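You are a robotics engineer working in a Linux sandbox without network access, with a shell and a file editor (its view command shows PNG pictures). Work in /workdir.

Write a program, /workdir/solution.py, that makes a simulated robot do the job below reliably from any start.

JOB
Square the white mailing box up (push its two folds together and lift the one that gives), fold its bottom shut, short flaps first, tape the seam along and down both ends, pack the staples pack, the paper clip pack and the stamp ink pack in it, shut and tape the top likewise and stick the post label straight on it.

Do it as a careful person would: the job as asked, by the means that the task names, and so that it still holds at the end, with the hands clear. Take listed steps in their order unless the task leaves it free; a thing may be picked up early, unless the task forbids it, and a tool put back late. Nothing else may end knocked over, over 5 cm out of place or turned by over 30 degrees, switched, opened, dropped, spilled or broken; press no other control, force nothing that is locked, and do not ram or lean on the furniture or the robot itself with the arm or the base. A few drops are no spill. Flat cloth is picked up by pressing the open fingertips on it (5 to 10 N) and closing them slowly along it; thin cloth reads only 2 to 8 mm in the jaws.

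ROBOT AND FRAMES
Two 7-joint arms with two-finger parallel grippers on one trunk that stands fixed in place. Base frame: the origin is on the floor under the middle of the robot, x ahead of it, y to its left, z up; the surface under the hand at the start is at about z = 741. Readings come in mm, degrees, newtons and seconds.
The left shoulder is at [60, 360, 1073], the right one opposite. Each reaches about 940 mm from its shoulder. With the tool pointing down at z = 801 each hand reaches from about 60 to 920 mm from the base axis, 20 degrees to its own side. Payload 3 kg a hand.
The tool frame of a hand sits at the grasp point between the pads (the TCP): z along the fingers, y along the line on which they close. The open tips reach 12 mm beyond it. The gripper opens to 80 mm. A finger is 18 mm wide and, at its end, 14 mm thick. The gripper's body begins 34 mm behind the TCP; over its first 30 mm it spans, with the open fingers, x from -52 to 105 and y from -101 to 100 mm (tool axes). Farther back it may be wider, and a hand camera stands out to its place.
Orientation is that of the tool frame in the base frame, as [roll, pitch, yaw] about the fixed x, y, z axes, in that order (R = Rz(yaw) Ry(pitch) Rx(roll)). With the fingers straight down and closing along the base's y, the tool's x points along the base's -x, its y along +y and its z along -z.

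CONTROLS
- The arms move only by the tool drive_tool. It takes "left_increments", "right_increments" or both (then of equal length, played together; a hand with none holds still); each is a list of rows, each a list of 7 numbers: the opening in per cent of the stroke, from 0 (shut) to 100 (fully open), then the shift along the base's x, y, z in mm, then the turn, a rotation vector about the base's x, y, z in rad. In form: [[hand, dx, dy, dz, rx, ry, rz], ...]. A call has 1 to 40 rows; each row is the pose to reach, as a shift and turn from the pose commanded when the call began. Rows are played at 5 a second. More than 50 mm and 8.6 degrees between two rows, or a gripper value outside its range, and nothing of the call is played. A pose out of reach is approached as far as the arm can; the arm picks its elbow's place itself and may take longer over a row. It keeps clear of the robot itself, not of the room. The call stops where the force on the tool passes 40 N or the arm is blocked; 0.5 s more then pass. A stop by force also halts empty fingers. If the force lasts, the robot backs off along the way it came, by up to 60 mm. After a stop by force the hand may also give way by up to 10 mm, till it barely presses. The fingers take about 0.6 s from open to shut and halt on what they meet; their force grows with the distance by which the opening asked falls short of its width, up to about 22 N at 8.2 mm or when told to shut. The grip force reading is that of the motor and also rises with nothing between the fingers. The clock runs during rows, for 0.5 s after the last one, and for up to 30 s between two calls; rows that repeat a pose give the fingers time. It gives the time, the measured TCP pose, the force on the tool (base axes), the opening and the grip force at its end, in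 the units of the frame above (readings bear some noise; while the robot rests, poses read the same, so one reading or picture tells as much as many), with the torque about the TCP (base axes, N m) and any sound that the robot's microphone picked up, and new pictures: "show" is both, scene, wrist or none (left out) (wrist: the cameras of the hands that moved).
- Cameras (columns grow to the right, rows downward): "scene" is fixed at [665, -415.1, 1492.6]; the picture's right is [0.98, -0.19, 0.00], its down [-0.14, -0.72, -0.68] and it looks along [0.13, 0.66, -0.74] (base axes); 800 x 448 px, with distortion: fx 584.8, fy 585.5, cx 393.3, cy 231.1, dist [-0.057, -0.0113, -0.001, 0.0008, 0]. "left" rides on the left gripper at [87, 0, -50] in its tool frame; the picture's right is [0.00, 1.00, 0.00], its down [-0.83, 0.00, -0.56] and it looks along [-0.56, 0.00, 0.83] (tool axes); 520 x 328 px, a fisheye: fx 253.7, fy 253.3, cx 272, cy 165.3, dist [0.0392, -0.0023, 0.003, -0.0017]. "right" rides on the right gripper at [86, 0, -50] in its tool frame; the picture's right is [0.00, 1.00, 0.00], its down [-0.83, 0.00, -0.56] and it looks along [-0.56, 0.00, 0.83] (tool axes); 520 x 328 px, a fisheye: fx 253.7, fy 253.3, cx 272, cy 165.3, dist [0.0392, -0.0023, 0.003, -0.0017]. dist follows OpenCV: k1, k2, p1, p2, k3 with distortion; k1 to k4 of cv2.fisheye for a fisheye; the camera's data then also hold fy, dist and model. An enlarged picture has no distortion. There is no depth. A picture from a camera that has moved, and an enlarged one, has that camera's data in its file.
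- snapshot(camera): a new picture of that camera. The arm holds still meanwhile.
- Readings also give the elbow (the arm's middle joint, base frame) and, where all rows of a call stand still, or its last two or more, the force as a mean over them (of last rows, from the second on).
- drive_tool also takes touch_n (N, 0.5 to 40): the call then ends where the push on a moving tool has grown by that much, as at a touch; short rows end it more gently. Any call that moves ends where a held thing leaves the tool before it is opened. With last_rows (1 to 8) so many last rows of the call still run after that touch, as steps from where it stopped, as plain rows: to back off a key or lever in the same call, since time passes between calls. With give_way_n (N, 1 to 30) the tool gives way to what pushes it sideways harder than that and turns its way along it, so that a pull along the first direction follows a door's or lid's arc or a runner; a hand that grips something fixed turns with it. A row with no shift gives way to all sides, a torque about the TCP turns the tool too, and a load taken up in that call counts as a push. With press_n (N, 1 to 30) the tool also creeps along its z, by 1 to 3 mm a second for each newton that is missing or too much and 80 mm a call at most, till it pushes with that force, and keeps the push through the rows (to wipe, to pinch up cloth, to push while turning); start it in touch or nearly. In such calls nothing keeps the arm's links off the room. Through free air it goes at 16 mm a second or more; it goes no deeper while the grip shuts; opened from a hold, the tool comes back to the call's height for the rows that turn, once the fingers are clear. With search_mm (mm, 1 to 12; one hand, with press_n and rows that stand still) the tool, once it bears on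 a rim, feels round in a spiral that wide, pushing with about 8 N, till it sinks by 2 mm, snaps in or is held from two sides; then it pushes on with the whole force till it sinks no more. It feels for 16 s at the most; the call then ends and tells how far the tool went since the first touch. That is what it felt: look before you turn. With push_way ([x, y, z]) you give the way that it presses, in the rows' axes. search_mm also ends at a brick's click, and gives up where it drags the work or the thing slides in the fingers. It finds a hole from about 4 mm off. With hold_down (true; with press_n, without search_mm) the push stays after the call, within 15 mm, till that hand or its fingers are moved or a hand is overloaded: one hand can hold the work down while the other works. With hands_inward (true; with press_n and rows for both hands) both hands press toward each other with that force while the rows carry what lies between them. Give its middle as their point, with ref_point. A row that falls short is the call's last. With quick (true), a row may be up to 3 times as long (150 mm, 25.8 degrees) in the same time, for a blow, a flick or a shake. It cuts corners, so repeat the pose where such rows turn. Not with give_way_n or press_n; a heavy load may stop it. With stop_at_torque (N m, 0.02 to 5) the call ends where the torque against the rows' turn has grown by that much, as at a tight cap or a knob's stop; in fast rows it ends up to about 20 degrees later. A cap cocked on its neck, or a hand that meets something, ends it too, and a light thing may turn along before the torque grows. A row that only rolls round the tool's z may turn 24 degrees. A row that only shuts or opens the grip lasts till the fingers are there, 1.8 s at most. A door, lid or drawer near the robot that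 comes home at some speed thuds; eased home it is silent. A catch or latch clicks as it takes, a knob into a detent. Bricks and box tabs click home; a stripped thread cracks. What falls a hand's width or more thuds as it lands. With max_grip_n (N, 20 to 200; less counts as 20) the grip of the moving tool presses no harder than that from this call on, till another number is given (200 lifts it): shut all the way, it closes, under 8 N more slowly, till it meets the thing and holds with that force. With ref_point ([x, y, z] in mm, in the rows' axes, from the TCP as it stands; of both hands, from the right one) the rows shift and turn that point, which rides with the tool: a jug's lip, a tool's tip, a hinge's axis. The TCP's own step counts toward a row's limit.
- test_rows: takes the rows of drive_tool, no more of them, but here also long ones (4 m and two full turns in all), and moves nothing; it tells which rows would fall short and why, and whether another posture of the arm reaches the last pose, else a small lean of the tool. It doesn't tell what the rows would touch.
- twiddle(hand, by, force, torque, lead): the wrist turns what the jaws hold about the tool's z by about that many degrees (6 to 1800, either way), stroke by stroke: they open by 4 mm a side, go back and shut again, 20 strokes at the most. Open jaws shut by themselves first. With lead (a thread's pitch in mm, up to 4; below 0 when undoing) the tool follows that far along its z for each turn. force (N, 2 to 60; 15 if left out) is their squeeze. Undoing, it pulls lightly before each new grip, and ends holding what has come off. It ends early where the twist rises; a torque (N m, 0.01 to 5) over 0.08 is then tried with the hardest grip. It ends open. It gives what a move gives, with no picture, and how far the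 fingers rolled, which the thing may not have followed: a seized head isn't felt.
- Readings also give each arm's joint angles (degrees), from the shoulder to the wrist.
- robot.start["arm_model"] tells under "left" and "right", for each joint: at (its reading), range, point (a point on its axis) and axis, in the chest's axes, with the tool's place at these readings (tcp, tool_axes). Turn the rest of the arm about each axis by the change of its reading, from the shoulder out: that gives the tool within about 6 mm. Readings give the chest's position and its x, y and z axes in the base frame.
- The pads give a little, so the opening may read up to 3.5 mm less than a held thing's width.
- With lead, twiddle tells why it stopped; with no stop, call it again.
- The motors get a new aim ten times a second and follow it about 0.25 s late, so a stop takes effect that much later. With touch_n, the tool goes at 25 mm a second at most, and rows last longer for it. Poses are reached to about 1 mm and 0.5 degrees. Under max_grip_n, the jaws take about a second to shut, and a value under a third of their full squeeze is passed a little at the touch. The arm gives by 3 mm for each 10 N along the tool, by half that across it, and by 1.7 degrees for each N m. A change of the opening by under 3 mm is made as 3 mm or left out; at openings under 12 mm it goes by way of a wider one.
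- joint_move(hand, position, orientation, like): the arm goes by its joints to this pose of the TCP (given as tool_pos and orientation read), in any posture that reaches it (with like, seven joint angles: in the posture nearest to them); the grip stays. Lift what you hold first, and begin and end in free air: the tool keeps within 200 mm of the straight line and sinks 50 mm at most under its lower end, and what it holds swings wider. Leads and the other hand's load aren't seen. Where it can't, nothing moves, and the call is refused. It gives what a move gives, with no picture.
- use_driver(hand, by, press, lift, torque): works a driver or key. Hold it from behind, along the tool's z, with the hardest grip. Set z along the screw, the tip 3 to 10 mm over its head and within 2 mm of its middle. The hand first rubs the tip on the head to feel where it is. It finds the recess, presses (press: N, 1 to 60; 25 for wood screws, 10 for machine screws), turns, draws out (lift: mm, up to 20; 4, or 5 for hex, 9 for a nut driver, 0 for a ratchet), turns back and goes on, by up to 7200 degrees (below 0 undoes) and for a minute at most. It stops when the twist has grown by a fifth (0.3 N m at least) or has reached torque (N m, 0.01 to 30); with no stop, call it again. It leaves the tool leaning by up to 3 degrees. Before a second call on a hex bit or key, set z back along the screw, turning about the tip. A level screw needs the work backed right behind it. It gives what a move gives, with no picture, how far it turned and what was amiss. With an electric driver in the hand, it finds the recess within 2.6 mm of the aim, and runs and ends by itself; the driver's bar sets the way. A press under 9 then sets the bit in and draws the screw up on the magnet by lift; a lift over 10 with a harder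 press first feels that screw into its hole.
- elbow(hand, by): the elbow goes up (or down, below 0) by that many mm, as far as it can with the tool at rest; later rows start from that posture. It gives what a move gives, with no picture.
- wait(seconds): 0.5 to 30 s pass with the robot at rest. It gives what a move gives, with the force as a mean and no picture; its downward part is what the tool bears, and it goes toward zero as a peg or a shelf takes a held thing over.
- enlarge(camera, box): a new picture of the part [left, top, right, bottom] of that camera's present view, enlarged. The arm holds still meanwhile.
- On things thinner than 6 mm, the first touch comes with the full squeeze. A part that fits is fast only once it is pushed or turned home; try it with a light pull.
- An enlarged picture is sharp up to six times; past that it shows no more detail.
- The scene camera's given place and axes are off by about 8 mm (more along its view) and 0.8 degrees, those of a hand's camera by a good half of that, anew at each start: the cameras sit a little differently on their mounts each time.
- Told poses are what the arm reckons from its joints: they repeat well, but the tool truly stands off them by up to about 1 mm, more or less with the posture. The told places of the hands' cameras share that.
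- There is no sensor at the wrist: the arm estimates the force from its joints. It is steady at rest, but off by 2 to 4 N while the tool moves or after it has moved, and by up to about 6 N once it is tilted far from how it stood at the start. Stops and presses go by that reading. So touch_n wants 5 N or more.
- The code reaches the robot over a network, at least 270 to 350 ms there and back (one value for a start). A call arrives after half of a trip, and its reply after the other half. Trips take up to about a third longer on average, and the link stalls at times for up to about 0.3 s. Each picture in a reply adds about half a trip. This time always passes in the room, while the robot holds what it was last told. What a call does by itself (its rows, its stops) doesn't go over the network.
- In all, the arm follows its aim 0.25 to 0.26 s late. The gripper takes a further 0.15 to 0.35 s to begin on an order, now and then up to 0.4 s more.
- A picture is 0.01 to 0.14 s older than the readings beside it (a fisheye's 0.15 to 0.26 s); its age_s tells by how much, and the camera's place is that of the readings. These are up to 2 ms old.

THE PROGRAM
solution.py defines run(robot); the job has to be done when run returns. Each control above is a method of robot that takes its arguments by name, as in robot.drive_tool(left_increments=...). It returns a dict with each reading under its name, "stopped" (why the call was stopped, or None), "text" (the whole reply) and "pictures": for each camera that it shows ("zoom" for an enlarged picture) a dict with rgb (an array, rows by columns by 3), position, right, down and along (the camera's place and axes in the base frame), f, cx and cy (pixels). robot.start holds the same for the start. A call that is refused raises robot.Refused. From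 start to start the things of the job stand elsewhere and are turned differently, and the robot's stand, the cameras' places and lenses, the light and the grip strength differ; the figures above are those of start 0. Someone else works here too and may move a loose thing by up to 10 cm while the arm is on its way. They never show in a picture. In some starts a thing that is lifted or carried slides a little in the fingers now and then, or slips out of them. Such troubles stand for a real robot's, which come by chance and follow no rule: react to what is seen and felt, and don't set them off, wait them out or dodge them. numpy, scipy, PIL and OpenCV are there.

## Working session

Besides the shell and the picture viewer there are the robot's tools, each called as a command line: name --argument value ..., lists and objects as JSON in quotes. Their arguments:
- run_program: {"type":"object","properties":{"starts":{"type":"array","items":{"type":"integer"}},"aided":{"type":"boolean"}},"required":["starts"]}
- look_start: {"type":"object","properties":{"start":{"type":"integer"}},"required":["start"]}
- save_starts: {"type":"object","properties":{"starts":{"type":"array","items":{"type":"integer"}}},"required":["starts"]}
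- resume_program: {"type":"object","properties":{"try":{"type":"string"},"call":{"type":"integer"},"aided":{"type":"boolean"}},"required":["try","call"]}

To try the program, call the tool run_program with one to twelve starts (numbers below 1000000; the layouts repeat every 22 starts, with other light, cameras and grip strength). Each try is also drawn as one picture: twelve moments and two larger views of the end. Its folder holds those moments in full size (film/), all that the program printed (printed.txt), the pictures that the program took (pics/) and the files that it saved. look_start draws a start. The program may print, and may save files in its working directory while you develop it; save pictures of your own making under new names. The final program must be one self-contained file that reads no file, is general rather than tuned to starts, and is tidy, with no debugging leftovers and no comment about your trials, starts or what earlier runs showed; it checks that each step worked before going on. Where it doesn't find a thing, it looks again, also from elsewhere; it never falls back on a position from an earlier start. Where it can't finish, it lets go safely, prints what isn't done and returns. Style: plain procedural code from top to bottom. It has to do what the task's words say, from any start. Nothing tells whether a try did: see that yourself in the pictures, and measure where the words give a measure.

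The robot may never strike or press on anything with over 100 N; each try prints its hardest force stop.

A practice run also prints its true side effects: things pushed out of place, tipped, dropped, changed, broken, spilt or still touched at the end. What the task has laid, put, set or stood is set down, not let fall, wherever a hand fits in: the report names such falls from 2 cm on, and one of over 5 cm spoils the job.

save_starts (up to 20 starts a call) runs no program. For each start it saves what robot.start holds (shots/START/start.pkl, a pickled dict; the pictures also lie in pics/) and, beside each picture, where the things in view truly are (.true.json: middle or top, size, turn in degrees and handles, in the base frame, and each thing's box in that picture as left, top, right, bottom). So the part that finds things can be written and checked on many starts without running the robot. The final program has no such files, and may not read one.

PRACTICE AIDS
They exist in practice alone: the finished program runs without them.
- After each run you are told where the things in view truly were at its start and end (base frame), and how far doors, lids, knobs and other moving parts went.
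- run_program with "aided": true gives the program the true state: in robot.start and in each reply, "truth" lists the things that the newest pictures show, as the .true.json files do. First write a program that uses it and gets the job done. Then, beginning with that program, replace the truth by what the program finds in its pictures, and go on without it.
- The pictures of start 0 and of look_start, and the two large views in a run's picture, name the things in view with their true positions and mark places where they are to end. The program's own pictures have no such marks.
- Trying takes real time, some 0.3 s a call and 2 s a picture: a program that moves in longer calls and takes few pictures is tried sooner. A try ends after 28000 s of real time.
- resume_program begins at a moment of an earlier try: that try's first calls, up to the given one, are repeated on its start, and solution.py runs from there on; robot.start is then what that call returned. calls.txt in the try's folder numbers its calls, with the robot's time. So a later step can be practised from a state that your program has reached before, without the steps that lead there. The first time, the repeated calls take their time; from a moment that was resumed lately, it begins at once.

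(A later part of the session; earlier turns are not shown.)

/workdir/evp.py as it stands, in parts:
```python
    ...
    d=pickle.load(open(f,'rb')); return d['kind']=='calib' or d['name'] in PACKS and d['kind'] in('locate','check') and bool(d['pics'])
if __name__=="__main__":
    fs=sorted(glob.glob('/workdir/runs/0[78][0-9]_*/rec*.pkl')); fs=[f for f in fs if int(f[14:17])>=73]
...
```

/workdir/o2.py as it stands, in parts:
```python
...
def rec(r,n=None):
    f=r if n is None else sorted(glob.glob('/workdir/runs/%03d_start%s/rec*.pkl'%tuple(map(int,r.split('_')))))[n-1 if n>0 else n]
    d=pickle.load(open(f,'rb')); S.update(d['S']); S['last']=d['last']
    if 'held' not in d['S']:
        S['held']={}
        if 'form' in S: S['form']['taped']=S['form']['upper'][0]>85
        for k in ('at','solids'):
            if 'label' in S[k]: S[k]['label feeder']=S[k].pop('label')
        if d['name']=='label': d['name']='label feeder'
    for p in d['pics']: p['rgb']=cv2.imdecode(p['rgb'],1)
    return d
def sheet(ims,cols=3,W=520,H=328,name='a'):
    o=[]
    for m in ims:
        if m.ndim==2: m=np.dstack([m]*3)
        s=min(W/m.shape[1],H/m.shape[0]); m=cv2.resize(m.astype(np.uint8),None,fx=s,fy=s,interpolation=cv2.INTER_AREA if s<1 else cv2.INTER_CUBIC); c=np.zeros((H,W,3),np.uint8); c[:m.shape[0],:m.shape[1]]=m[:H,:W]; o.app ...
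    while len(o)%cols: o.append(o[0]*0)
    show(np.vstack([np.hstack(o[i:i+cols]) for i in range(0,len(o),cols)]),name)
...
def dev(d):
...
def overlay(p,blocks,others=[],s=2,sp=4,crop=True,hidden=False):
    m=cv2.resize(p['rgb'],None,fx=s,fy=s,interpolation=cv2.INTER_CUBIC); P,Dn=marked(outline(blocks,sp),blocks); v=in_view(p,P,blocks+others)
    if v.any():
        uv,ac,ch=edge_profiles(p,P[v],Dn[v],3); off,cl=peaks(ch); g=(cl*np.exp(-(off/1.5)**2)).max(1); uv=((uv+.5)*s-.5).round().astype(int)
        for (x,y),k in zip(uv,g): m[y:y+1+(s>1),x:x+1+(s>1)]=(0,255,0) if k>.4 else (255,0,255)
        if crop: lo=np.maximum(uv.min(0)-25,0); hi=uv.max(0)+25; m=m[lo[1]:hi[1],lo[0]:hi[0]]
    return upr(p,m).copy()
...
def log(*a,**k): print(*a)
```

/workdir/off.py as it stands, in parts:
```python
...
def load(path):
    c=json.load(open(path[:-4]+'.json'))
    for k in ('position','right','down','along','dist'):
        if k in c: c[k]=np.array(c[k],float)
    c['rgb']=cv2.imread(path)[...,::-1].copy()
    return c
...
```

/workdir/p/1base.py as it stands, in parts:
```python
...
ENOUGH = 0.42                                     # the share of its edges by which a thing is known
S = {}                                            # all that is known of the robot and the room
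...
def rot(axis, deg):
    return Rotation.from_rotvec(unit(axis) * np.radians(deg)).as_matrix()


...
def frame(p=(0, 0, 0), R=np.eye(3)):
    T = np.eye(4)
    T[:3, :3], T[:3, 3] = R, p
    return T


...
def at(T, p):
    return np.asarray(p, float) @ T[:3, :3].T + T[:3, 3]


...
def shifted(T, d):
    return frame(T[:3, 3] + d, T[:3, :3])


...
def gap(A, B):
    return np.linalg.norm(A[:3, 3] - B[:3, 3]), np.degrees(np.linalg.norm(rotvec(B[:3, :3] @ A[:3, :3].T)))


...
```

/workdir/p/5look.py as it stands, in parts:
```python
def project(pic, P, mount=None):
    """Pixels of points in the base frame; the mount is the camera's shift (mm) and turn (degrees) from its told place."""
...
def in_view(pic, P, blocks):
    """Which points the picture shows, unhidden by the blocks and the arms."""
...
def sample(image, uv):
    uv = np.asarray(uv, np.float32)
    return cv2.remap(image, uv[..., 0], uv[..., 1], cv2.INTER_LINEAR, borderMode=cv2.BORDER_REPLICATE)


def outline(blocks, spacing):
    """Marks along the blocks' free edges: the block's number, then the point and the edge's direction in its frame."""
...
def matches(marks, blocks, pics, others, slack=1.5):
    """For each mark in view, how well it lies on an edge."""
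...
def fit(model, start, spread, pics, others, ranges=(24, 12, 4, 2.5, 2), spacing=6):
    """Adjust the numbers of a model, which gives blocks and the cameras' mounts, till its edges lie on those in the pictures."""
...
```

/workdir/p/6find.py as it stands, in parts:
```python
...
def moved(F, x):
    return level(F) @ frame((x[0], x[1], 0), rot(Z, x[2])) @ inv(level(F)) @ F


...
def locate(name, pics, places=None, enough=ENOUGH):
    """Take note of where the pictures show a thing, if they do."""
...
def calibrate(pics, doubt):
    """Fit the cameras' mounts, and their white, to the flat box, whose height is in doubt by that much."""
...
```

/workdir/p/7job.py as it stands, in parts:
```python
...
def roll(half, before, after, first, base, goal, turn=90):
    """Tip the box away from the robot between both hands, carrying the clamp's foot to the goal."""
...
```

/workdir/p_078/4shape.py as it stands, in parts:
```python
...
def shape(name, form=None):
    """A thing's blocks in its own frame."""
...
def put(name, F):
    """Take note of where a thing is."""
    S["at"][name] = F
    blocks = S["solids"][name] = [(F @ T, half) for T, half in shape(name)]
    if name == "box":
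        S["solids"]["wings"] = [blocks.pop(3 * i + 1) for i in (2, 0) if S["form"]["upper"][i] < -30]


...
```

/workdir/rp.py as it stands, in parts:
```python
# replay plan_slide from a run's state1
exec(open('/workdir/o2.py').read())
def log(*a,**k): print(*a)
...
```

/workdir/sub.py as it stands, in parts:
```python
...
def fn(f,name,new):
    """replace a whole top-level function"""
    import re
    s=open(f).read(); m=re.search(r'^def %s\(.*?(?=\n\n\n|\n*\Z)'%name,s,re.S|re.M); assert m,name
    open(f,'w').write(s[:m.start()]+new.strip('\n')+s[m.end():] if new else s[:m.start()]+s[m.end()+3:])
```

```bash
cd /workdir && cp -r p p_082; grep -v "^    \|^  File\|^$\|travel" runs/082_start119/log.txt | cut -c1-200 | head -40; cat p/5look.py
```

```text
0  == 0 find the things call 0 clock 0 real 0 cpu 0
3  table [515.1 552.  741. ] 1.2999999999999985 37.787678718566895
3    all leaflet rec 1 0.37 moved None err None
3    all box rec 2 0.38 moved None err [-9.6  3.5 10.   0. ] [2. 0. 0. 0. 0.] [-0.  0.  0.  0.  0.]
33    locate box rec 3 0.35 moved [ 0.5 -8.8 -0. ] err [-8.6 -5.1 10.   0. ] [ 2. -0.  0.  0.  0.] [-0. -0.  0.  0.  0.]
33  calibrate [ 8.   5.7 -7.3 -0.1] 0.73 [(317, np.float64(0.76)), (397, np.float64(0.79)), (373, np.float64(0.8)), (303, np.float64(0.77)), (397, np.float64(0.78)), (384, np.float64(0.81)), (370, np.
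33    File "solution.py", line 2032, in carry_out
<run_path>.Trouble: the box does not lie still
33  at call 33 L [ 693.4  289.5 1010.9] F[ 1.  -0.8 -2.3] w79.9 R [ 609.  -414.2 1010.8] F[ 1.2  0.1 -0.6] w79.9 taken
36  baw=178
39  table [523.1 552.1 741. ] 0.6999999999999985 27.961090087890625
39    all leaflet rec 5 0.40 moved None err None
39    all box rec 6 0.35 moved None err [-6.5 -0.8 10.  -0.2] [2. 0. 0. 0. 0.] [-0.  0.  0.  0.  0.]
69    locate box rec 7 0.34 moved [-2.  -4.3  0.3] err [-8.5 -5.1 10.   0.1] [ 2. -0.  0.  0.  0.] [-0. -0.  0.  0.  0.]
69  calibrate [ 8.1  5.7 -8.4 -0.2] 0.72 [(317, np.float64(0.75)), (397, np.float64(0.78)), (372, np.float64(0.8)), (304, np.float64(0.77)), (397, np.float64(0.79)), (384, np.float64(0.8)), (369, np.f
69    File "solution.py", line 2032, in carry_out
<run_path>.Trouble: the box does not lie still
69  at call 69 L [ 698.1  286.9 1011.2] F[ 1.4 -0.7  0.1] w79.9 R [ 606.9 -415.6 1011. ] F[-1.4 -0.4  0.4] w79.9 taken
72  baw=178
75  table [519.1 552.1 741. ] 0.9999999999999982 27.982391834259033
75    all leaflet rec 9 0.40 moved None err None
75    all box rec 10 0.35 moved None err [-6.7 -0.8 10.  -0.2] [ 2. -0.  0.  0.  0.] [-0. -0.  0.  0.  0.]
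105    locate box rec 11 0.35 moved [-1.9 -4.4  0.2] err [-8.7 -5.2 10.   0. ] [ 2. -0.  0.  0.  0.] [-0. -0.  0.  0.  0.]
105  calibrate [ 8.2  6.  -8.2 -0.1] 0.73 [(317, np.float64(0.76)), (397, np.float64(0.79)), (371, np.float64(0.8)), (304, np.float64(0.75)), (397, np.float64(0.78)), (383, np.float64(0.8)), (369, np.
105    File "solution.py", line 2032, in carry_out
<run_path>.Trouble: the box does not lie still
105  at call 105 L [ 695.5  287.7 1011.2] F[ 0.1 -1.6 -0.4] w79.9 R [ 608.1 -414.8 1011. ] F[ 0.5 -0.4 -0.3] w79.9 taken
108  baw=178
111  table [519.1 552.1 741. ] 0.9999999999999982 28.24412441253662
111    all leaflet rec 13 0.40 moved None err None
111    all box rec 14 0.35 moved None err [-6.7 -0.7 10.  -0.2] [ 2. -0.  0.  0.  0.] [-0. -0.  0.  0.  0.]
141    locate box rec 15 0.35 moved [-2.1 -4.9  0.3] err [-8.8 -5.6 10.   0.1] [ 2. -0.  0.  0.  0.] [-0. -0.  0.  0.  0.]
141  calibrate [ 8.4  6.3 -8.3 -0.2] 0.73 [(317, np.float64(0.76)), (397, np.float64(0.78)), (369, np.float64(0.8)), (306, np.float64(0.76)), (397, np.float64(0.79)), (384, np.float64(0.8)), (368, np.
141    File "solution.py", line 2032, in carry_out
<run_path>.Trouble: the box does not lie still
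141  at call 141 L [ 695.8  288.3 1011.1] F[ 0.6 -1.5 -0.3] w79.9 R [ 607.8 -414.9 1011.3] F[ 1.   0.6 -1.8] w79.9 taken
144  baw=178
147  table [519.1 552.1 741. ] 0.9999999999999982 28.142868995666504
147    all leaflet rec 17 0.39 moved None err None
147    all box rec 18 0.36 moved None err [-6.7 -0.8 10.  -0.1] [ 2. -0.  0.  0.  0.] [-0. -0.  0.  0.  0.]


def project(pic, P, mount=None):
    """Pixels of points in the base frame; the mount is the camera's shift (mm) and turn (degrees) from its told place."""
    mount = S["mount"][pic["name"]] if mount is None else mount
    q = at(inv(pic["told"] @ frame(mount[:3], Rotation.from_rotvec(mount[3:], degrees=True).as_matrix())), P)
    k = pic["dist"]
    if pic["model"] == "fisheye":
        r = np.sqrt(q[..., 0]**2 + q[..., 1]**2) + 1e-9
        t = np.arctan2(r, q[..., 2])
        s = np.where(t < 1.4, t * np.polyval([*k[::-1], 1], t * t), 9) / r
        u, v = q[..., 0] * s, q[..., 1] * s
    else:
        u, v = (q[..., i] / np.maximum(q[..., 2], 1) for i in (0, 1))
        r2 = np.minimum(u * u + v * v, 1.5)
        s = np.polyval([k[4], k[1], k[0], 1], r2)
        u, v = u * s + 2 * k[2] * u * v + k[3] * (r2 + 2 * u * u), v * s + k[2] * (r2 + 2 * v * v) + 2 * k[3] * u * v
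    return np.stack([pic["cx"] + pic["f"] * u, pic["cy"] + pic["fy"] * v], -1)


def develop(pic, camera):
    """Add to a picture what the search in it needs: its tones (brightness and two hues) and the arms that hide things."""
    r, g, b = cv2.split(np.log(cv2.GaussianBlur(np.asarray(pic["rgb"], np.float32), (0, 0), 0.7) + 12))
    tones = cv2.merge([(r + g + b) / 3, r - g, g - b])
    told = frame(pic["position"], np.column_stack([pic["right"], pic["down"], pic["along"]]))
    arms = np.vstack([np.c_[middles[0], radii + 3][:30] for middles, radii in (balls(hand, joints(hand)) for hand in HANDS)])
    arms = arms[np.linalg.norm(arms[:, :3] - told[:3, 3], axis=1) > arms[:, 3] + 35]
    return dict(pic, name=camera, told=told, tones=tones, arms=arms, maps={})


def pictures(cameras):
    return [develop(note(S["robot"].snapshot(camera=camera))["pictures"][camera], camera) for camera in cameras]


def in_view(pic, P, blocks):
    """Which points the picture shows, unhidden by the blocks and the arms."""
    eye = pic["told"][:3, 3]
    uv, far = project(pic, P), np.linalg.norm(P - eye, axis=1)
    rays = (P - eye) / far[:, None]
    shown = np.all((uv > 4) & (uv < np.array(pic["tones"].shape[1::-1]) - 5), 1) & (rays @ pic["told"][:3, 2] > cos(58))
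    middles, radii = pic["arms"][:, :3] - eye, pic["arms"][:, 3]
    along = np.clip(rays @ middles.T, 0, far[:, None])
    shown &= np.all(np.sum(middles**2, 1) - 2 * along * (rays @ middles.T) + along**2 > radii**2, 1)
    for T, half in blocks:
        start, way = at(inv(T), eye), rays @ T[:3, :3] + 1e-12
        middle, reach = -start / way, np.abs(np.maximum(half - 0.15, 0) / way)
        shown &= (middle - reach).max(1).clip(0) > np.minimum((middle + reach).min(1), far)
    return shown


def sample(image, uv):
    uv = np.asarray(uv, np.float32)
    return cv2.remap(image, uv[..., 0], uv[..., 1], cv2.INTER_LINEAR, borderMode=cv2.BORDER_REPLICATE)


def outline(blocks, spacing):
    """Marks along the blocks' free edges: the block's number, then the point and the edge's direction in its frame."""
    marks = []
    for i, (T, half) in enumerate(blocks):
        for axis, count in enumerate((2 * half / spacing).astype(int)):
            marks += [(i, *np.roll(((2 * k + 1) / count - 1, a, b), axis) * half, *np.eye(3)[axis])
                      for a in (-1, 1) for b in (-1, 1) for k in range(count)]
    marks = np.array(marks)
    P = marked(marks, blocks)[0]
    return marks[np.sum([distance(P, [b]) < 0.6 for b in blocks], 0) == 1]


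def marked(marks, blocks):
    T = np.array([T for T, half in blocks])[marks[:, 0].astype(int)]
    return T[:, :3, 3] + np.einsum("nij,nj->ni", T[:, :3, :3], marks[:, 1:4]), np.einsum("nij,nj->ni", T[:, :3, :3], marks[:, 4:])


def edge_profiles(pic, P, directions, reach):
    """For points on edges: their pixels, the way across, and how sharply the picture changes at each half pixel that way."""
    uv = project(pic, P)
    along = project(pic, P + directions) - uv
    along /= np.linalg.norm(along, axis=1, keepdims=True) + 1e-9
    across, steps = along[:, ::-1] * (-1, 1), np.arange(-reach - 1.5, reach + 1.6, 0.5)
    strip = sum(sample(pic["tones"], (uv + k * along)[:, None] + steps[:, None] * across[:, None]) for k in (-1.5, 0, 1.5)) / 3
    return uv, across, np.linalg.norm(strip[:, 4:] - strip[:, :-4], axis=2)


def peaks(change):
    """The offsets of the edges in profiles, and how clear they are (0 to 1)."""
    before, peak, after = change[:, :-2], change[:, 1:-1], change[:, 2:]
    steps = np.arange(peak.shape[1]) - peak.shape[1] // 2
    offsets = steps / 2 + np.clip((after - before) / (2 * peak - before - after + 1e-9), -1, 1) / 4
    return offsets, (peak >= before) * (peak >= after) * peak**2 / (peak**2 + 0.08**2)


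def matches(marks, blocks, pics, others, slack=1.5):
    """For each mark in view, how well it lies on an edge."""
    P, directions = marked(marks, blocks)
    found = [[]]
    for pic in pics:
        shown = in_view(pic, P, blocks + others)
        if shown.any():
            offsets, clear = peaks(edge_profiles(pic, P[shown], directions[shown], 2 * slack)[2])
            found.append(np.max(clear * np.exp(-(offsets / slack)**2), 1))
    return np.concatenate(found)


def sweep(J, clear, spread):
    """The change of the first three numbers, and then of each other one, that brings most marks onto edges."""
    middle = clear.shape[1] // 2
    near = np.pad(cv2.blur(cv2.dilate(clear.astype(np.float32), np.ones((1, 7))), (5, 1)), ((0, 0), (1, 1)), constant_values=0.2)
    span = np.minimum(2.5 * spread, 0.3 * middle / (np.sqrt(np.sum(J**2, 0) / (1 + np.sum(J != 0, 0))) + 1e-9))
    line, step = np.linspace(-1, 1, 13), np.zeros(len(spread))
    cube = np.stack(np.meshgrid(line, line, line), -1).reshape(-1, 3) @ np.diag(span)[:3]
    for changes in (cube, *(line[:, None] * d for d in np.diag(span)[3:]), cube[::3] / 5):
        columns = np.rint(2 * (step + changes) @ J.T).astype(int).clip(-middle - 1, middle + 1) + middle + 1
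        worth = near[np.arange(len(J)), columns].sum(1) - 0.5 * np.sum(((step + changes) / spread)**2, 1)
        step = step + changes[np.argmax(worth)]
    return step


def fit(model, start, spread, pics, others, ranges=(24, 12, 4, 2.5, 2), spacing=6):
    """Adjust the numbers of a model, which gives blocks and the cameras' mounts, till its edges lie on those in the pictures."""
    x, spread = np.array(start, float), np.array(spread, float)
    marks = outline(model(x)[0], spacing)
    for reach in ranges:
        models = [model(x + d) for d in np.vstack([0 * x, np.eye(len(x)) * 0.05])]
        points = [marked(marks, blocks) for blocks, mounts in models]
        S["mount"] = models[0][1]
        J, change = [], []
        for pic in pics:
            shown = in_view(pic, points[0][0], models[0][0] + others)
            if shown.any():
                pixels = np.array([project(pic, P[shown], mounts[pic["name"]]) for (P, d), (b, mounts) in zip(points, models)])
                uv, across, profiles = edge_profiles(pic, points[0][0][shown], points[0][1][shown], reach)
                J.append(np.sum((pixels[1:] - uv) * across, 2).T / 0.05)
                change.append(profiles)
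        if not J:
            break
        J, (offsets, clear) = np.vstack(J), peaks(np.vstack(change))
        if reach > 10:
            x += sweep(J, clear, spread)
            continue
        best = np.arange(len(J)), np.argmax(clear * np.exp(-(offsets / reach)**2), 1)
        offsets, clear, step = offsets[best], clear[best], 0 * x
        for scale in (1, 0.6, 0.4, 0.4):
            weights = 0.3 * clear / (1 + ((offsets - J @ step) / (scale * reach))**2)**2
            step = np.linalg.solve(J.T * weights @ J + np.diag(spread**-2), J.T @ (weights * offsets) + (start - x) / spread**2)
        x += step
    blocks, S["mount"] = model(x)
    found = matches(marks, blocks, pics, others)
    return x, found.sum() / (len(found) + 8)


def colour_map(pic, colour):
    """For each pixel, how surely it is of that colour."""
    if colour not in pic["maps"]:
        low, high = np.array(COLOURS[colour], np.float32).T
        tones = pic["tones"] - np.float32(S["white"][pic["name"]])
        pic["maps"][colour] = np.clip(0.5 + (np.minimum(tones - low, high - tones) / np.float32((0.2, 0.05, 0.05))).min(2), 0, 1)
    return pic["maps"][colour]


def coloured(pics, P, colour, blocks=()):
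    """The share of the points, unhidden by the box and the blocks, that have that colour; nan if too few are in view."""
    blocks = [*S["solids"]["box"], *blocks]
    seen = np.concatenate([sample(colour_map(pic, colour), project(pic, P)[None])[0][in_view(pic, P, blocks)] for pic in pics])
    return seen.mean() if len(seen) > min(len(P) / 4, 20) else np.nan


def contrast(pic, P):
    """By how much the darkest of the points are darker than most."""
    return np.ptp(np.percentile(sample(pic["tones"], project(pic, P)[None])[0, :, 0], (3, 60)))


def true_colours(parts, F, pics):
    """The share of the faces of a thing's parts that the pictures show in their own colours at that place."""
    parts = [((F @ T, half), colour) for (T, half), colour in parts]
    faces = [p for p in product((-1, -.6, 0, .6, 1), repeat=3) if np.sum(np.abs(p) == 1) == 1]
    shares = [coloured(pics, np.vstack([at(T, faces * half) for (T, half), c in parts if c == colour]), colour, [b for b, c in parts])
              for colour in {colour for b, colour in parts if colour}]
    return np.nan_to_num(shares).mean()


def open_view(pic):
    """The pixels that are not taken up by the arms."""
    if "open" not in pic["maps"]:
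        mask, eye = np.ones(pic["tones"].shape[:2], np.float32), pic["told"][:3, 3]
        for *middle, radius in pic["arms"]:
            if unit(middle - eye) @ pic["told"][:3, 2] > 0.5:
                rim = at(tool(middle, middle - eye, pic["told"][:3, 0]), [rot(Z, a) @ X * radius for a in range(0, 360, 30)])
                cv2.fillPoly(mask, [np.int32(project(pic, rim))], 0)
        pic["maps"]["open"] = np.pad(mask[1:-1, 1:-1], 1)
    return pic["maps"]["open"]


def likely_places(parts, places, pics, count):
    """Of many places, a few distinct ones where a thing's parts fall on their own colours in the pictures."""
    hits, seen = np.zeros((2, len(places)))
    rng, covers = np.random.default_rng(0), [b for b, colour in parts if not colour]
    for colour in sorted({colour for b, colour in parts if colour}):
        P = np.vstack([at(T, rng.beta(0.6, 0.6, (40, 3)) * 1.9 * half - 0.95 * half) for (T, half), c in parts if c == colour])
        uncovered = distance(P[:, None] + np.outer(range(6, 60, 2), Z), covers).min(1) > 2
        P = at_each(places, rng.permutation(P[uncovered])[:80])
        for pic in pics:
            both_maps = cv2.blur(cv2.merge([colour_map(pic, colour) * open_view(pic), open_view(pic)]), (5, 5))
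            hit, shown = sample(both_maps, project(pic, P)).mean(1).T
            hits, seen = hits + hit, seen + shown
    worth, best = hits / (seen + 0.15 * seen.max() + 1e-9), []
    for i in range(count):
        best.append(places[np.argmax(worth)])
        alike = (np.linalg.norm(places[:, :3, 3] - best[-1][:3, 3], axis=1) < 30) & (places[:, :3, 0] @ best[-1][:3, 0] > cos(17))
        worth[alike] = -1
    return best
```

```bash
cd /workdir && sed -n 1,160p p/6find.py; sed -n 188,240p p/6find.py
```

```text
def drum(x, y, radius, low, high, colour, count=6):
    side = radius * np.tan(np.pi / 2 / count)
    return [(block(frame((x, y, 0), rot(Z, 180 * i / count)), (-radius, -side, low), (radius, side, high)), colour) for i in range(count)]


def looks(name, form=None):
    """A thing's parts and their colours, in its own frame."""
    if name == "tape gun":
        handle = block(np.eye(4), (-291, 23, -13.5), (-163, 43, 13.5))
        ribbon = block(frame((-10.7, -5.4, 0), rot(Z, 117)), (0, -0.4, -24), (96, 0.4, 24))
        plate = [(block(frame((x, y, -29), rot(Z, turn)), 0 * Z, (length, breadth, 2.5)), "")
                 for x, y, turn, length, breadth in ((-180, 17, 0, 106, 57), (-180, 17, -4.6, 138, 36), (-11, 17, 138, 85, 28))]
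        return ([(handle, "red"), (ribbon, "tape")] + plate + drum(-103.6, 59.6, 53.2, -23, 23, "tape")
                + drum(-103.6, 59.6, 36.6, -24, 24, "red") + drum(0, 0, 12, -25, 25, "tape", 4))
    colours = {"box": ["card"] * 12 + ["tape"], "label feeder": ["dark", "paper"], "label": ["paper"], "leaflet": ["card"],
               "board": ["board"], "staples pack": ["blue"], "paper clip pack": ["yellow"], "stamp ink pack": ["red"]}
    return list(zip(shape(name, form), colours[name]))


def moved(F, x):
    return level(F) @ frame((x[0], x[1], 0), rot(Z, x[2])) @ inv(level(F)) @ F


def around(F, xs, ys, turns):
    places = np.array([moved(F, (0, 0, turn)) for turn in turns])[:, None].repeat(len(xs) * len(ys), 1)
    places[:, :, :3, 3] = at(level(F), [(x, y, 0) for x in xs for y in ys])
    return places.reshape(-1, 4, 4)


def all_over(name):
    """Places for a thing all over the table; for a pack, none at the gun, whose handle is much like one."""
    height, step, turns = {"tape gun": (29, 20, range(-138, -40, 8)), "label feeder": (75, 20, range(-48, 49, 8)),
                           "box": (0, 25, range(-48, 49, 8) if S["form"]["stance"] == "lying" else range(-90, 90, 10)),
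                           "leaflet": (0, 20, range(-18, 19, 6)), "board": (0, 20, range(-18, 19, 6))}.get(name, (8, 15, range(0, 180, 20)))
    if name == "tape gun" and name in S["at"]:
        step, turns = 25, range(0, 360, 12)
    places = around(shifted(S["at"]["table"], height * Z), range(0, 520, step), range(-1200, 0, step), turns)
    return places[distance(places[:, :3, 3], S["solids"].get("tape gun", [])) > 60] if name in PACKS else places


def flaps_free(form):
    return form["stance"] in ("standing", "upright") and not form["taped"]


def hiding(name):
    """The blocks that may hide a thing."""
    return solids("table", "room", "board", "label", name, *["wings"] * (name == "box")) + carried()


def settle(name, F, pics, form):
    """Fit a thing that stands about there; gives how well it fits, its place and the box's form."""
    own = [b for b, colour in looks(name)]
    start, spread = [0, 0, 0], [12, 12, 6]
    if name == "box":
        start += [form["shear"]] + form["upper"]
        spread += [0.01 if form["shear"] < 5 else 5 if form["stance"] == "lying" else 3] + [8 if flaps_free(form) else 0.01] * 4
    if name in PACKS and F[2, 3] < S["at"]["table"][2, 3] + 14:
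        F = shifted(F, (S["at"]["table"][2, 3] - F[2, 3]) * Z)
        F = shifted(F, 8 * Z * (distance(F[:3, 3], S["solids"].get("board", [])) < 2))

    def form_of(x):
        return dict(form, shear=x[3], upper=list(x[4:])) if name == "box" else form

    def model(x):
        return [(moved(F, x) @ T, half) for T, half in (shape(name, form_of(x)) if name == "box" else own)], S["mount"]

    fits = [fit(model, start, spread, pics, hiding(name), spacing=6 if name in ("box", "leaflet") else 3.5)]
    if name in PACKS:
        fits.append(fit(model, start, spread, pics, hiding(name), (7, 5, 4, 2.5, 2), 3.5))
    x, match = max(fits, key=lambda found: found[1])
    return match, moved(F, x), form_of(x)


def flap_angles(F, form, pics):
    """Try each upper flap at all its angles and keep the one that the pictures show."""
    upper = list(form["upper"])
    for side in (0, 2, 1, 3):
        angles, worth = np.r_[upper[side], np.arange(-100, 111, 7)], []
        for angle in angles:
            blocks = [(F @ T, half) for T, half in shape("box", dict(form, upper=upper[:side] + [angle] + upper[side + 1:]))]
            flap = [blocks.pop(3 * side + 1)]
            worth.append(np.sum(matches(outline(flap, 8), flap, pics, blocks, 2.5) - 0.45) + 5 * (not worth))
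        upper[side] = angles[np.argmax(worth)]
    return upper


def search(name, pics, places=None):
    """The best fit of a thing in the pictures, near its last place or at one of the places given."""
    fits, form, nearby = [], S["form"], places is None
    if nearby:
        steps, turns = range(-120, 121, 15), range(-88, 89, 16) if name in PACKS else range(-40, 41, 8)
        fits, places = [settle(name, S["at"][name], pics, form)], around(S["at"][name], steps, steps, turns)
    fits += [settle(name, F, pics, form) for F in likely_places(looks(name), places, pics, 4)]
    if name in PACKS and not nearby:
        for pic in pics:
            shown = places[in_view(pic, places[:, :3, 3] + 20 * Z, hiding(name))]
            if len(shown):
                fits += [settle(name, F, pics, form) for F in likely_places(looks(name), shown, [pic], 4)]
        fits = [(match * min(1, max(true_colours(looks(name), F, [pic]) for pic in pics) / 0.7), F, form) for match, F, form in fits]
    if name == "box" and form["stance"] == "lying" and "box" in S["homes"] and max(found[0] for found in fits) < ENOUGH:
        for other in [dict(form, shear=shear) for shear in (2, 14, 26, 45, 65, 90)]:
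            fits += [settle(name, F, pics, other) for F in likely_places(looks(name, other), places, pics, 2)]
    match, F, form = max(fits, key=lambda found: found[0] + 0.05 * (nearby and found is fits[0]))
    if name == "box" and flaps_free(form):
        upper = flap_angles(F, form, pics)
        if upper != form["upper"]:
            return settle(name, F, pics, dict(form, upper=upper))
    return match, F, form


def search_fallen(name, pics):
    """The best fit of a thing that has fallen: on any of its sides, on the table or on something else, and maybe askew."""
    def pose(x):
        return spot @ frame((x[0], x[1], x[3]), Rotation.from_rotvec((x[4], x[5], x[2]), degrees=True).as_matrix()) @ rest

    def model(x):
        return [(pose(x) @ T, half) for T, half in own], S["mount"]

    own, fits = [b for b, colour in looks(name)], []
    rim = marked(outline(own, 8), own)[0]
    if name in PACKS:
        sides, steps, turns = product((Z, Y, X), (4, 40)), range(-210, 211, 14), range(0, 180, 20)
    else:
        sides = product((Z, -Z, (.35, -.94, 0), (.11, .99, 0), (-.77, -.64, 0)), (0, 30))
        steps, turns = range(-280, 281, 20), range(0, 360, 12)
    for up, height in sides:
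        rest = inv(tool(rim.mean(0), up, X + 0.01 * Y))
        ground = frame((*middle_of(name)[:2], S["at"]["table"][2, 3] + height - at(rest, rim)[:, 2].min()))
        parts = [((rest @ T, half), colour) for (T, half), colour in looks(name)]
        for spot in likely_places(parts, around(ground, steps, steps, turns), pics, 2):
            x, match = fit(model, np.zeros(6), (12, 12, 8, 10, 7, 7), pics, hiding(name), (24, 24, 12, 12, 5, 4, 2.5, 2), 3.5)
            share = true_colours(looks(name), pose(x), pics)
            fits.append((match * min(1, share / 0.65), pose(x)))
            D.setdefault("fits", []).append("%.0f/%.0f" % (100 * match, 100 * share))  # DEV
    log("  fits", *D.pop("fits"))  # DEV
    return max(fits, key=lambda found: found[0])


def locate(name, pics, places=None, enough=ENOUGH):
    """Take note of where the pictures show a thing, if they do."""
    match, F, form = search(name, pics, places)
    seen(name, pics, match, F, form, "locate" if places is None else "all")  # DEV
    if match > enough:
        S["form"] = form
        put(name, F)
    return match > enough


def still_there(name, hands):
    """Whether a thing is where it was; the place of a small one is made more exact."""
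    pics = pictures([*hands] + ["scene"] * (name == "box"))
    match, F, form = search(name, pics)
    seen(name, pics, match, F, form, "check")  # DEV
    there = match > 0.8 * ENOUGH and close(F, S["at"][name], *((8, 4) if name == "box" else (12, 8)))
    if there and name != "box":
        put(name, F)
    return there



def find_table(pics, height):
    """The table's front left corner, where the wood ends at the floor and at the wall."""
    def rim(off, z):
        return [(off, y, z) for y in range(-1160, -20, 60)] + [(x, y, 0) for x in range(20, 380, 45) for y in (-off, off - 1200)]

    F = frame((525, 570, height))
    for xs, ys, turns, off in ((np.arange(-250, 251, 20),) * 2 + (np.arange(-27, 28, 2), 25), (np.arange(-32, 33, 4),) * 2 + (np.arange(-3, 3.1, 0.3), 6)):
        places = around(F, xs, ys, turns)
        worth = np.zeros(len(places))
        for pic in pics:
            maps = cv2.blur(cv2.merge([colour_map(pic, "wood"), open_view(pic)]), (7, 7))
            on, beside = (sample(maps, project(pic, at_each(places, P))) for P in (rim(off, 0), rim(-off, -27)))
            worth += np.sum((on - beside)[..., 0] * (on * beside)[..., 1], 1)
        F = places[np.argmax(worth)]
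    log("table", F[:3, 3], heading(F[:, 0]), worth.max())  # DEV
    if worth.max() > 10:
        put("table", F)
        put("room", F)
    return worth.max() > 10


def calibrate(pics, doubt):
    """Fit the cameras' mounts, and their white, to the flat box, whose height is in doubt by that much."""
    F, blocks = S["at"]["box"], shape("box")

    def place(x):
        return F @ frame(x[:3], rot(Z, x[3]))

    def model(x):
        return [(place(x) @ T, half) for T, half in blocks], dict(zip((*HANDS, "scene"), x[4:].reshape(3, 6)))

    spread = [30, 30, doubt, 10] + ([4.5] * 3 + [0.3] * 3) * 2 + [8, 8, 15, 0.6, 0.6, 0.6]
    x, match = fit(model, np.zeros(22), spread, pics, [], (10, 10, 10, 8, 5, 3, 2, 2))
    put("box", place(x))
    each = [matches(outline(blocks, 6), S["solids"]["box"], [pic], []) for pic in pics]
    log("calibrate", x[:4], "%.2f" % match, [(len(m), round(m.mean(), 2)) for m in each if len(m)], x[4:])  # DEV
    if min([match] + [found.mean() for found in each if len(found) > 100]) < ENOUGH:
        return False
    P = at(place(x), [(a, b, 10) for a in range(-100, 101, 20) for b in range(-240, 100, 20)])
    for camera in S["mount"]:
        tones = np.vstack([sample(pic["tones"], project(pic, P)[None])[0][in_view(pic, P, [])] for pic in pics if pic["name"] == camera])
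        if len(tones) > 20:
            S["white"][camera] = np.median(tones, 0)
    for pic in pics:
        pic["maps"].clear()
    return True
```

```bash
cd /workdir && grep "calibrate" runs/082_start119/log.txt | grep -v "check\|~" | sed 's/np.float64//g' | head -3; echo; grep -h "  calibrate" runs/07[3-9]*/log.txt runs/08*/log.txt | grep -v "check\|~" | sed 's/np.float64//g' | python3 -c "
import sys,re
import numpy as np
for l in sys.stdin:
    e=[(int(a),float(b)) for a,b in re.findall(r'\((\d+), \(([\d.]+)\)\)',l)]
    w=min((b,a,i,len(e)) for i,(a,b) in enumerate(e) if a>100)
    if w[0]<.62: print(w, min(b for a,b in e[:6]))
"
```

```text
33  calibrate [ 8.   5.7 -7.3 -0.1] 0.73 [(317, (0.76)), (397, (0.79)), (373, (0.8)), (303, (0.77)), (397, (0.78)), (384, (0.81)), (370, (0.78)), (260, (0.78)), (340, (0.3))] [ 2.6  5.3  5.2  0.3 -0.2 -0.  -3.5  0.9 -4.7 -0.1 -0.1  0.1 -0.6 -1.7 39.7 -0.   0.1  0.1]
69  calibrate [ 8.1  5.7 -8.4 -0.2] 0.72 [(317, (0.75)), (397, (0.78)), (372, (0.8)), (304, (0.77)), (397, (0.79)), (384, (0.8)), (369, (0.76)), (260, (0.77)), (340, (0.3))] [ 2.7  4.8  6.4  0.3 -0.2  0.  -3.2  0.4 -3.6 -0.1 -0.1  0.2 -1.1 -1.3 39.9 -0.   0.1  0.1]
105  calibrate [ 8.2  6.  -8.2 -0.1] 0.73 [(317, (0.76)), (397, (0.79)), (371, (0.8)), (304, (0.75)), (397, (0.78)), (383, (0.8)), (369, (0.77)), (262, (0.77)), (339, (0.31))] [ 2.9  5.   6.   0.3 -0.2 -0.  -3.6  0.8 -3.8 -0.1 -0.   0.1 -1.4 -1.8 30.8  0.1  0.   0.1]

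(0.3, 340, 8, 9) 0.76
(0.3, 340, 8, 9) 0.75
(0.31, 339, 8, 9) 0.75
(0.3, 339, 8, 9) 0.76
(0.3, 339, 8, 9) 0.76
```

```bash
cd /workdir && python3 - <<'E'
exec(open('o2.py').read())
d=rec('82_119',4); ps=dev(d); p=ps[2]
print(S['mount'], p['told'][:3,3], p['rgb'].shape)
a=overlay(p,S['solids']['box']); S['mount']['scene']=np.zeros(6); b=overlay(p,S['solids']['box'])
sheet([p['rgb'],a,b],3,640,420)
E
```

```text
{'left': array([ 2.6,  5.3,  5.2,  0.3, -0.2, -0. ]), 'right': array([-3.5,  0.9, -4.7, -0.1, -0.1,  0.1]), 'scene': array([-0.6, -1.7, 39.7, -0. ,  0.1,  0.1])} [ 537.3 -832.1 1182.1] (448, 800, 3)
```

View /workdir/v/a.png

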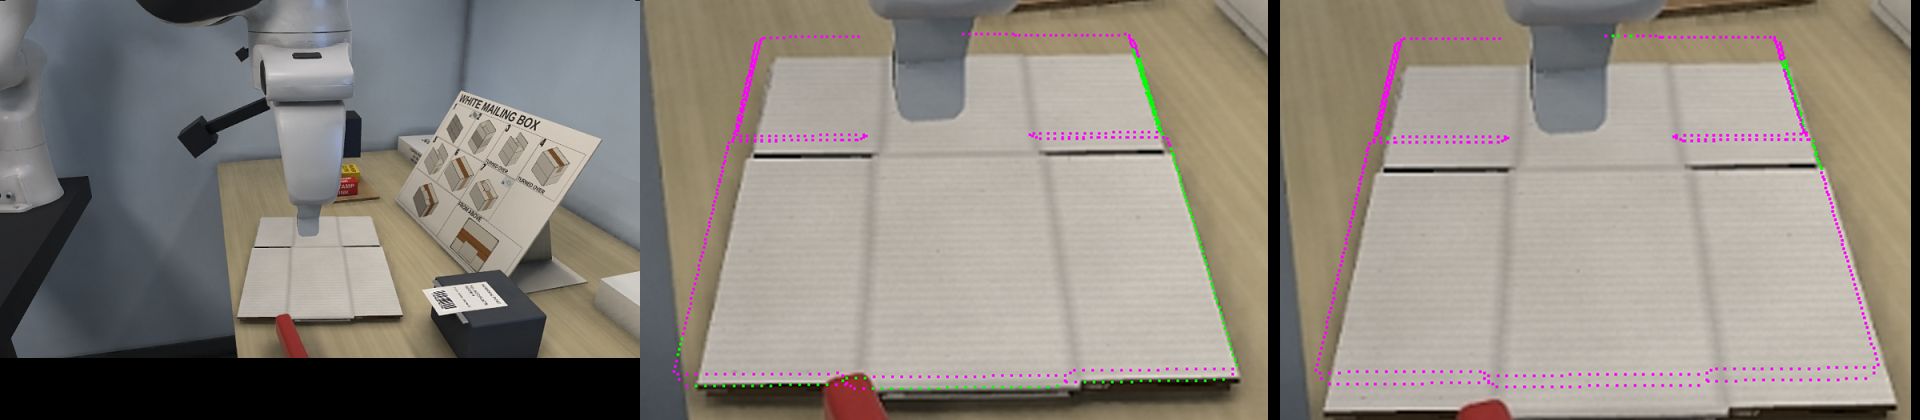

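```bash
cd /workdir && python3 - <<'E'
from sub import *
fn('p/6find.py','calibrate','''def calibrate(pics, doubt):
    """Fit the cameras' mounts, and their white, to the flat box, whose height is in doubt by that much; the scene's picture is the last."""
    F, blocks = S["at"]["box"], shape("box")

    def place(x):
        return F @ frame(x[:3], rot(Z, x[3]))

    def hands_model(x):
        return [(place(x) @ T, half) for T, half in blocks], dict(S["mount"], left=x[4:10], right=x[10:])

    def scene_model(x):
        return S["solids"]["box"], dict(S["mount"], scene=np.roll(x, 3))

    spread = [30, 30, doubt, 10] + ([4.5] * 3 + [0.3] * 3) * 2
    x, match = fit(hands_model, np.zeros(16), spread, pics[:-1], [], (10, 10, 10, 8, 5, 3, 2, 2))
    put("box", place(x))
    each = [matches(outline(blocks, 6), S["solids"]["box"], [pic], []) for pic in pics[:-1]]
    log("calibrate", x[:4], "%.2f" % match, [(len(m), float(round(m.mean(), 2))) for m in each if len(m)], x[4:])  # DEV
    if min([match] + [found.mean() for found in each if len(found) > 100]) < ENOUGH:
        return False
    x, match = fit(scene_model, np.zeros(6), (0.8, 0.8, 0.8, 8, 8, 15), pics[-1:], [], (36, 24, 12, 8, 5, 3, 2))
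    S["mount"]["scene"] *= match > ENOUGH
    log("scene", x, "%.2f" % match, loud=match < .5)  # DEV
    P = at(S["at"]["box"], [(a, b, 10) for a in range(-100, 101, 20) for b in range(-240, 100, 20)])
    for camera in S["mount"]:
        tones = np.vstack([sample(pic["tones"], project(pic, P)[None])[0][in_view(pic, P, [])] for pic in pics if pic["name"] == camera])
        if len(tones) > 20:
            S["white"][camera] = np.median(tones, 0)
    for pic in pics:
        pic["maps"].clear()
    return True
''')
E
cat > cb.py <<'E'
# offline check of calibrate with extra camera errors
exec(open('/workdir/o2.py').read())
from multiprocessing import Pool
def one(f):
    global log
    d=None
    for g in sorted(glob.glob(f+'/rec*.pkl'))[:16]:
        if pickle.load(open(g,'rb'))['kind']=='calib': d=rec(g); break
    if d is None: return None
    ps=dev(d)[3:]; B=S['at']['box'].copy(); M={k:v.copy() for k,v in S['mount'].items()}; out=[]
    rng=np.random.default_rng(int(f.split('start')[1]))
    told=[p['told'].copy() for p in ps]; P=at(B,[(0,-75,0),(100,100,0),(-100,-250,0)]); true=[project(p,P) for p in ps]
    for k in range(3):
        L=[]; log=lambda *a,**k: L.append(a)
        E={c:(frame(M[c][:3],Rotation.from_rotvec(M[c][3:],degrees=True).as_matrix())@frame(rng.normal(0,s,3),Rotation.from_rotvec(rng.normal(0,r,3),degrees=True).as_matrix()) if k else np.eye(4)) for c,s,r in (('left',5.5,.5),('right',5.5,.5),('scene',12,.9))}
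        for p,T in zip(ps,told): p['told']=T@E[p['name']]
        S['mount']={c:np.zeros(6) for c in M}; S['at']={k:v for k,v in S['at'].items() if k in('table','room','box')}; S['solids']={k:v for k,v in S['solids'].items() if k in('table','room','box')}; S['homes']={}
        F=moved(B,rng.normal(0,(7,7,1))); F[2,3]=741; put('box',F)
        ok=locate("box", ps[:6], enough=0.4 * ENOUGH) and calibrate(ps,10)
        if ok:
            put('box',shifted(S['at']['box'],(B[2,3]-S['at']['box'][2,3])*Z)); ok=calibrate(ps,.1)
        out.append("%s %.1fmm sc%.1fpx %s"%('ok' if ok else 'FAIL',gap(B,S['at']['box'])[0],abs(project(ps[-1],P)-true[-1]).max(),L[-1][2] if L else ''))
    return f[5:]+' '+' | '.join(out)
if __name__=="__main__":
    with Pool(4) as p:
        for r in p.imap(one,sorted(sum([glob.glob('runs/%s*'%a) for a in sys.argv[1:]],[]))):
            if r: print(r,flush=True)
E
nproc; time python3 cb.py 082 080 075
```

```text
2
075_start27 ok 0.0mm sc0.1px 0.78 | ok 0.1mm sc0.3px 0.76 | ok 0.2mm sc0.2px 0.80
075_start32 ok 0.0mm sc0.1px 0.75 | ok 0.1mm sc0.5px 0.76 | ok 0.0mm sc1.3px 0.73
075_start36 ok 0.0mm sc0.1px 0.79 | ok 0.2mm sc0.2px 0.78 | ok 0.2mm sc0.2px 0.78
075_start45 ok 0.0mm sc0.3px 0.77 | ok 0.2mm sc0.6px 0.73 | ok 0.1mm sc3.8px 0.66
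075_start47 ok 0.0mm sc0.1px 0.80 | ok 0.0mm sc0.6px 0.80 | ok 0.0mm sc0.7px 0.80
075_start50 ok 0.0mm sc0.2px 0.59 | ok 0.2mm sc1.1px 0.54 | ok 0.1mm sc21.5px 0.36
075_start51 ok 0.0mm sc0.2px 0.79 | ok 0.1mm sc1.9px 0.74 | ok 0.1mm sc2.3px 0.73
075_start55 ok 0.0mm sc0.0px 0.70 | ok 0.2mm sc1.2px 0.63 | ok 0.2mm sc2.0px 0.65
075_start57 ok 0.0mm sc0.2px 0.81 | ok 0.0mm sc0.6px 0.83 | ok 0.1mm sc0.7px 0.83
075_start59 ok 0.0mm sc0.1px 0.80 | ok 0.1mm sc0.6px 0.77 | ok 0.1mm sc0.2px 0.79
075_start60 ok 0.0mm sc2.5px 0.20 | ok 0.2mm sc14.7px 0.13 | ok 0.2mm sc11.9px 0.33
075_start61 ok 0.0mm sc0.2px 0.77 | ok 0.0mm sc0.7px 0.77 | ok 0.1mm sc0.4px 0.78
080_start101 ok 0.0mm sc0.0px 0.75 | ok 0.0mm sc0.5px 0.77 | ok 0.0mm sc0.5px 0.74
080_start105 ok 0.0mm sc0.1px 0.66 | ok 0.1mm sc2.1px 0.67 | ok 0.0mm sc0.7px 0.65
080_start106 ok 0.0mm sc0.1px 0.76 | ok 0.1mm sc0.1px 0.76 | ok 0.0mm sc0.1px 0.76
080_start107 ok 0.0mm sc0.4px 0.69 | ok 0.1mm sc1.8px 0.68 | ok 0.1mm sc1.0px 0.62
080_start63 ok 0.0mm sc0.1px 0.77 | ok 0.3mm sc0.5px 0.75 | ok 0.1mm sc0.5px 0.75
080_start73 ok 0.0mm sc0.0px 0.79 | ok 0.1mm sc26.6px 0.23 | ok 0.1mm sc0.3px 0.80
080_start79 ok 0.0mm sc0.1px 0.82 | ok 0.0mm sc0.8px 0.75 | ok 0.0mm sc0.6px 0.80
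080_start85 ok 0.0mm sc0.1px 0.65 | ok 0.0mm sc1.8px 0.52 | ok 0.1mm sc0.6px 0.63
082_start112 ok 0.0mm sc0.2px 0.79 | ok 0.1mm sc0.4px 0.79 | ok 0.1mm sc0.2px 0.79
082_start113 ok 0.0mm sc0.0px 0.00 | ok 0.0mm sc26.7px 0.26 | ok 0.2mm sc9.8px 0.00
082_start114 ok 0.0mm sc0.1px 0.77 | ok 0.1mm sc1.1px 0.70 | ok 0.1mm sc1.2px 0.77
082_start115 ok 0.0mm sc0.1px 0.80 | ok 0.1mm sc0.2px 0.81 | ok 0.2mm sc0.4px 0.80
082_start116 ok 0.0mm sc0.3px 0.76 | ok 0.1mm sc0.9px 0.76 | ok 0.1mm sc0.3px 0.76
082_start117 ok 0.0mm sc0.0px 0.85 | ok 0.0mm sc0.3px 0.85 | ok 0.0mm sc0.8px 0.79
082_start118 ok 0.0mm sc0.1px 0.80 | ok 0.0mm sc0.4px 0.79 | ok 0.2mm sc0.6px 0.80
082_start120 ok 0.0mm sc0.1px 0.82 | ok 0.1mm sc0.2px 0.82 | ok 0.1mm sc0.2px 0.82
082_start121 ok 0.0mm sc0.0px 0.85 | ok 0.3mm sc0.5px 0.85 | ok 0.1mm sc0.2px 0.85
082_start122 ok 0.0mm sc0.0px 0.64 | ok 0.2mm sc2.8px 0.54 | ok 0.0mm sc0.9px 0.59
082_start123 ok 0.0mm sc0.6px 0.71 | ok 0.1mm sc3.0px 0.69 | ok 0.1mm sc3.5px 0.68
real	2m40.150s
user	4m56.109s
sys	0m12.243s
```

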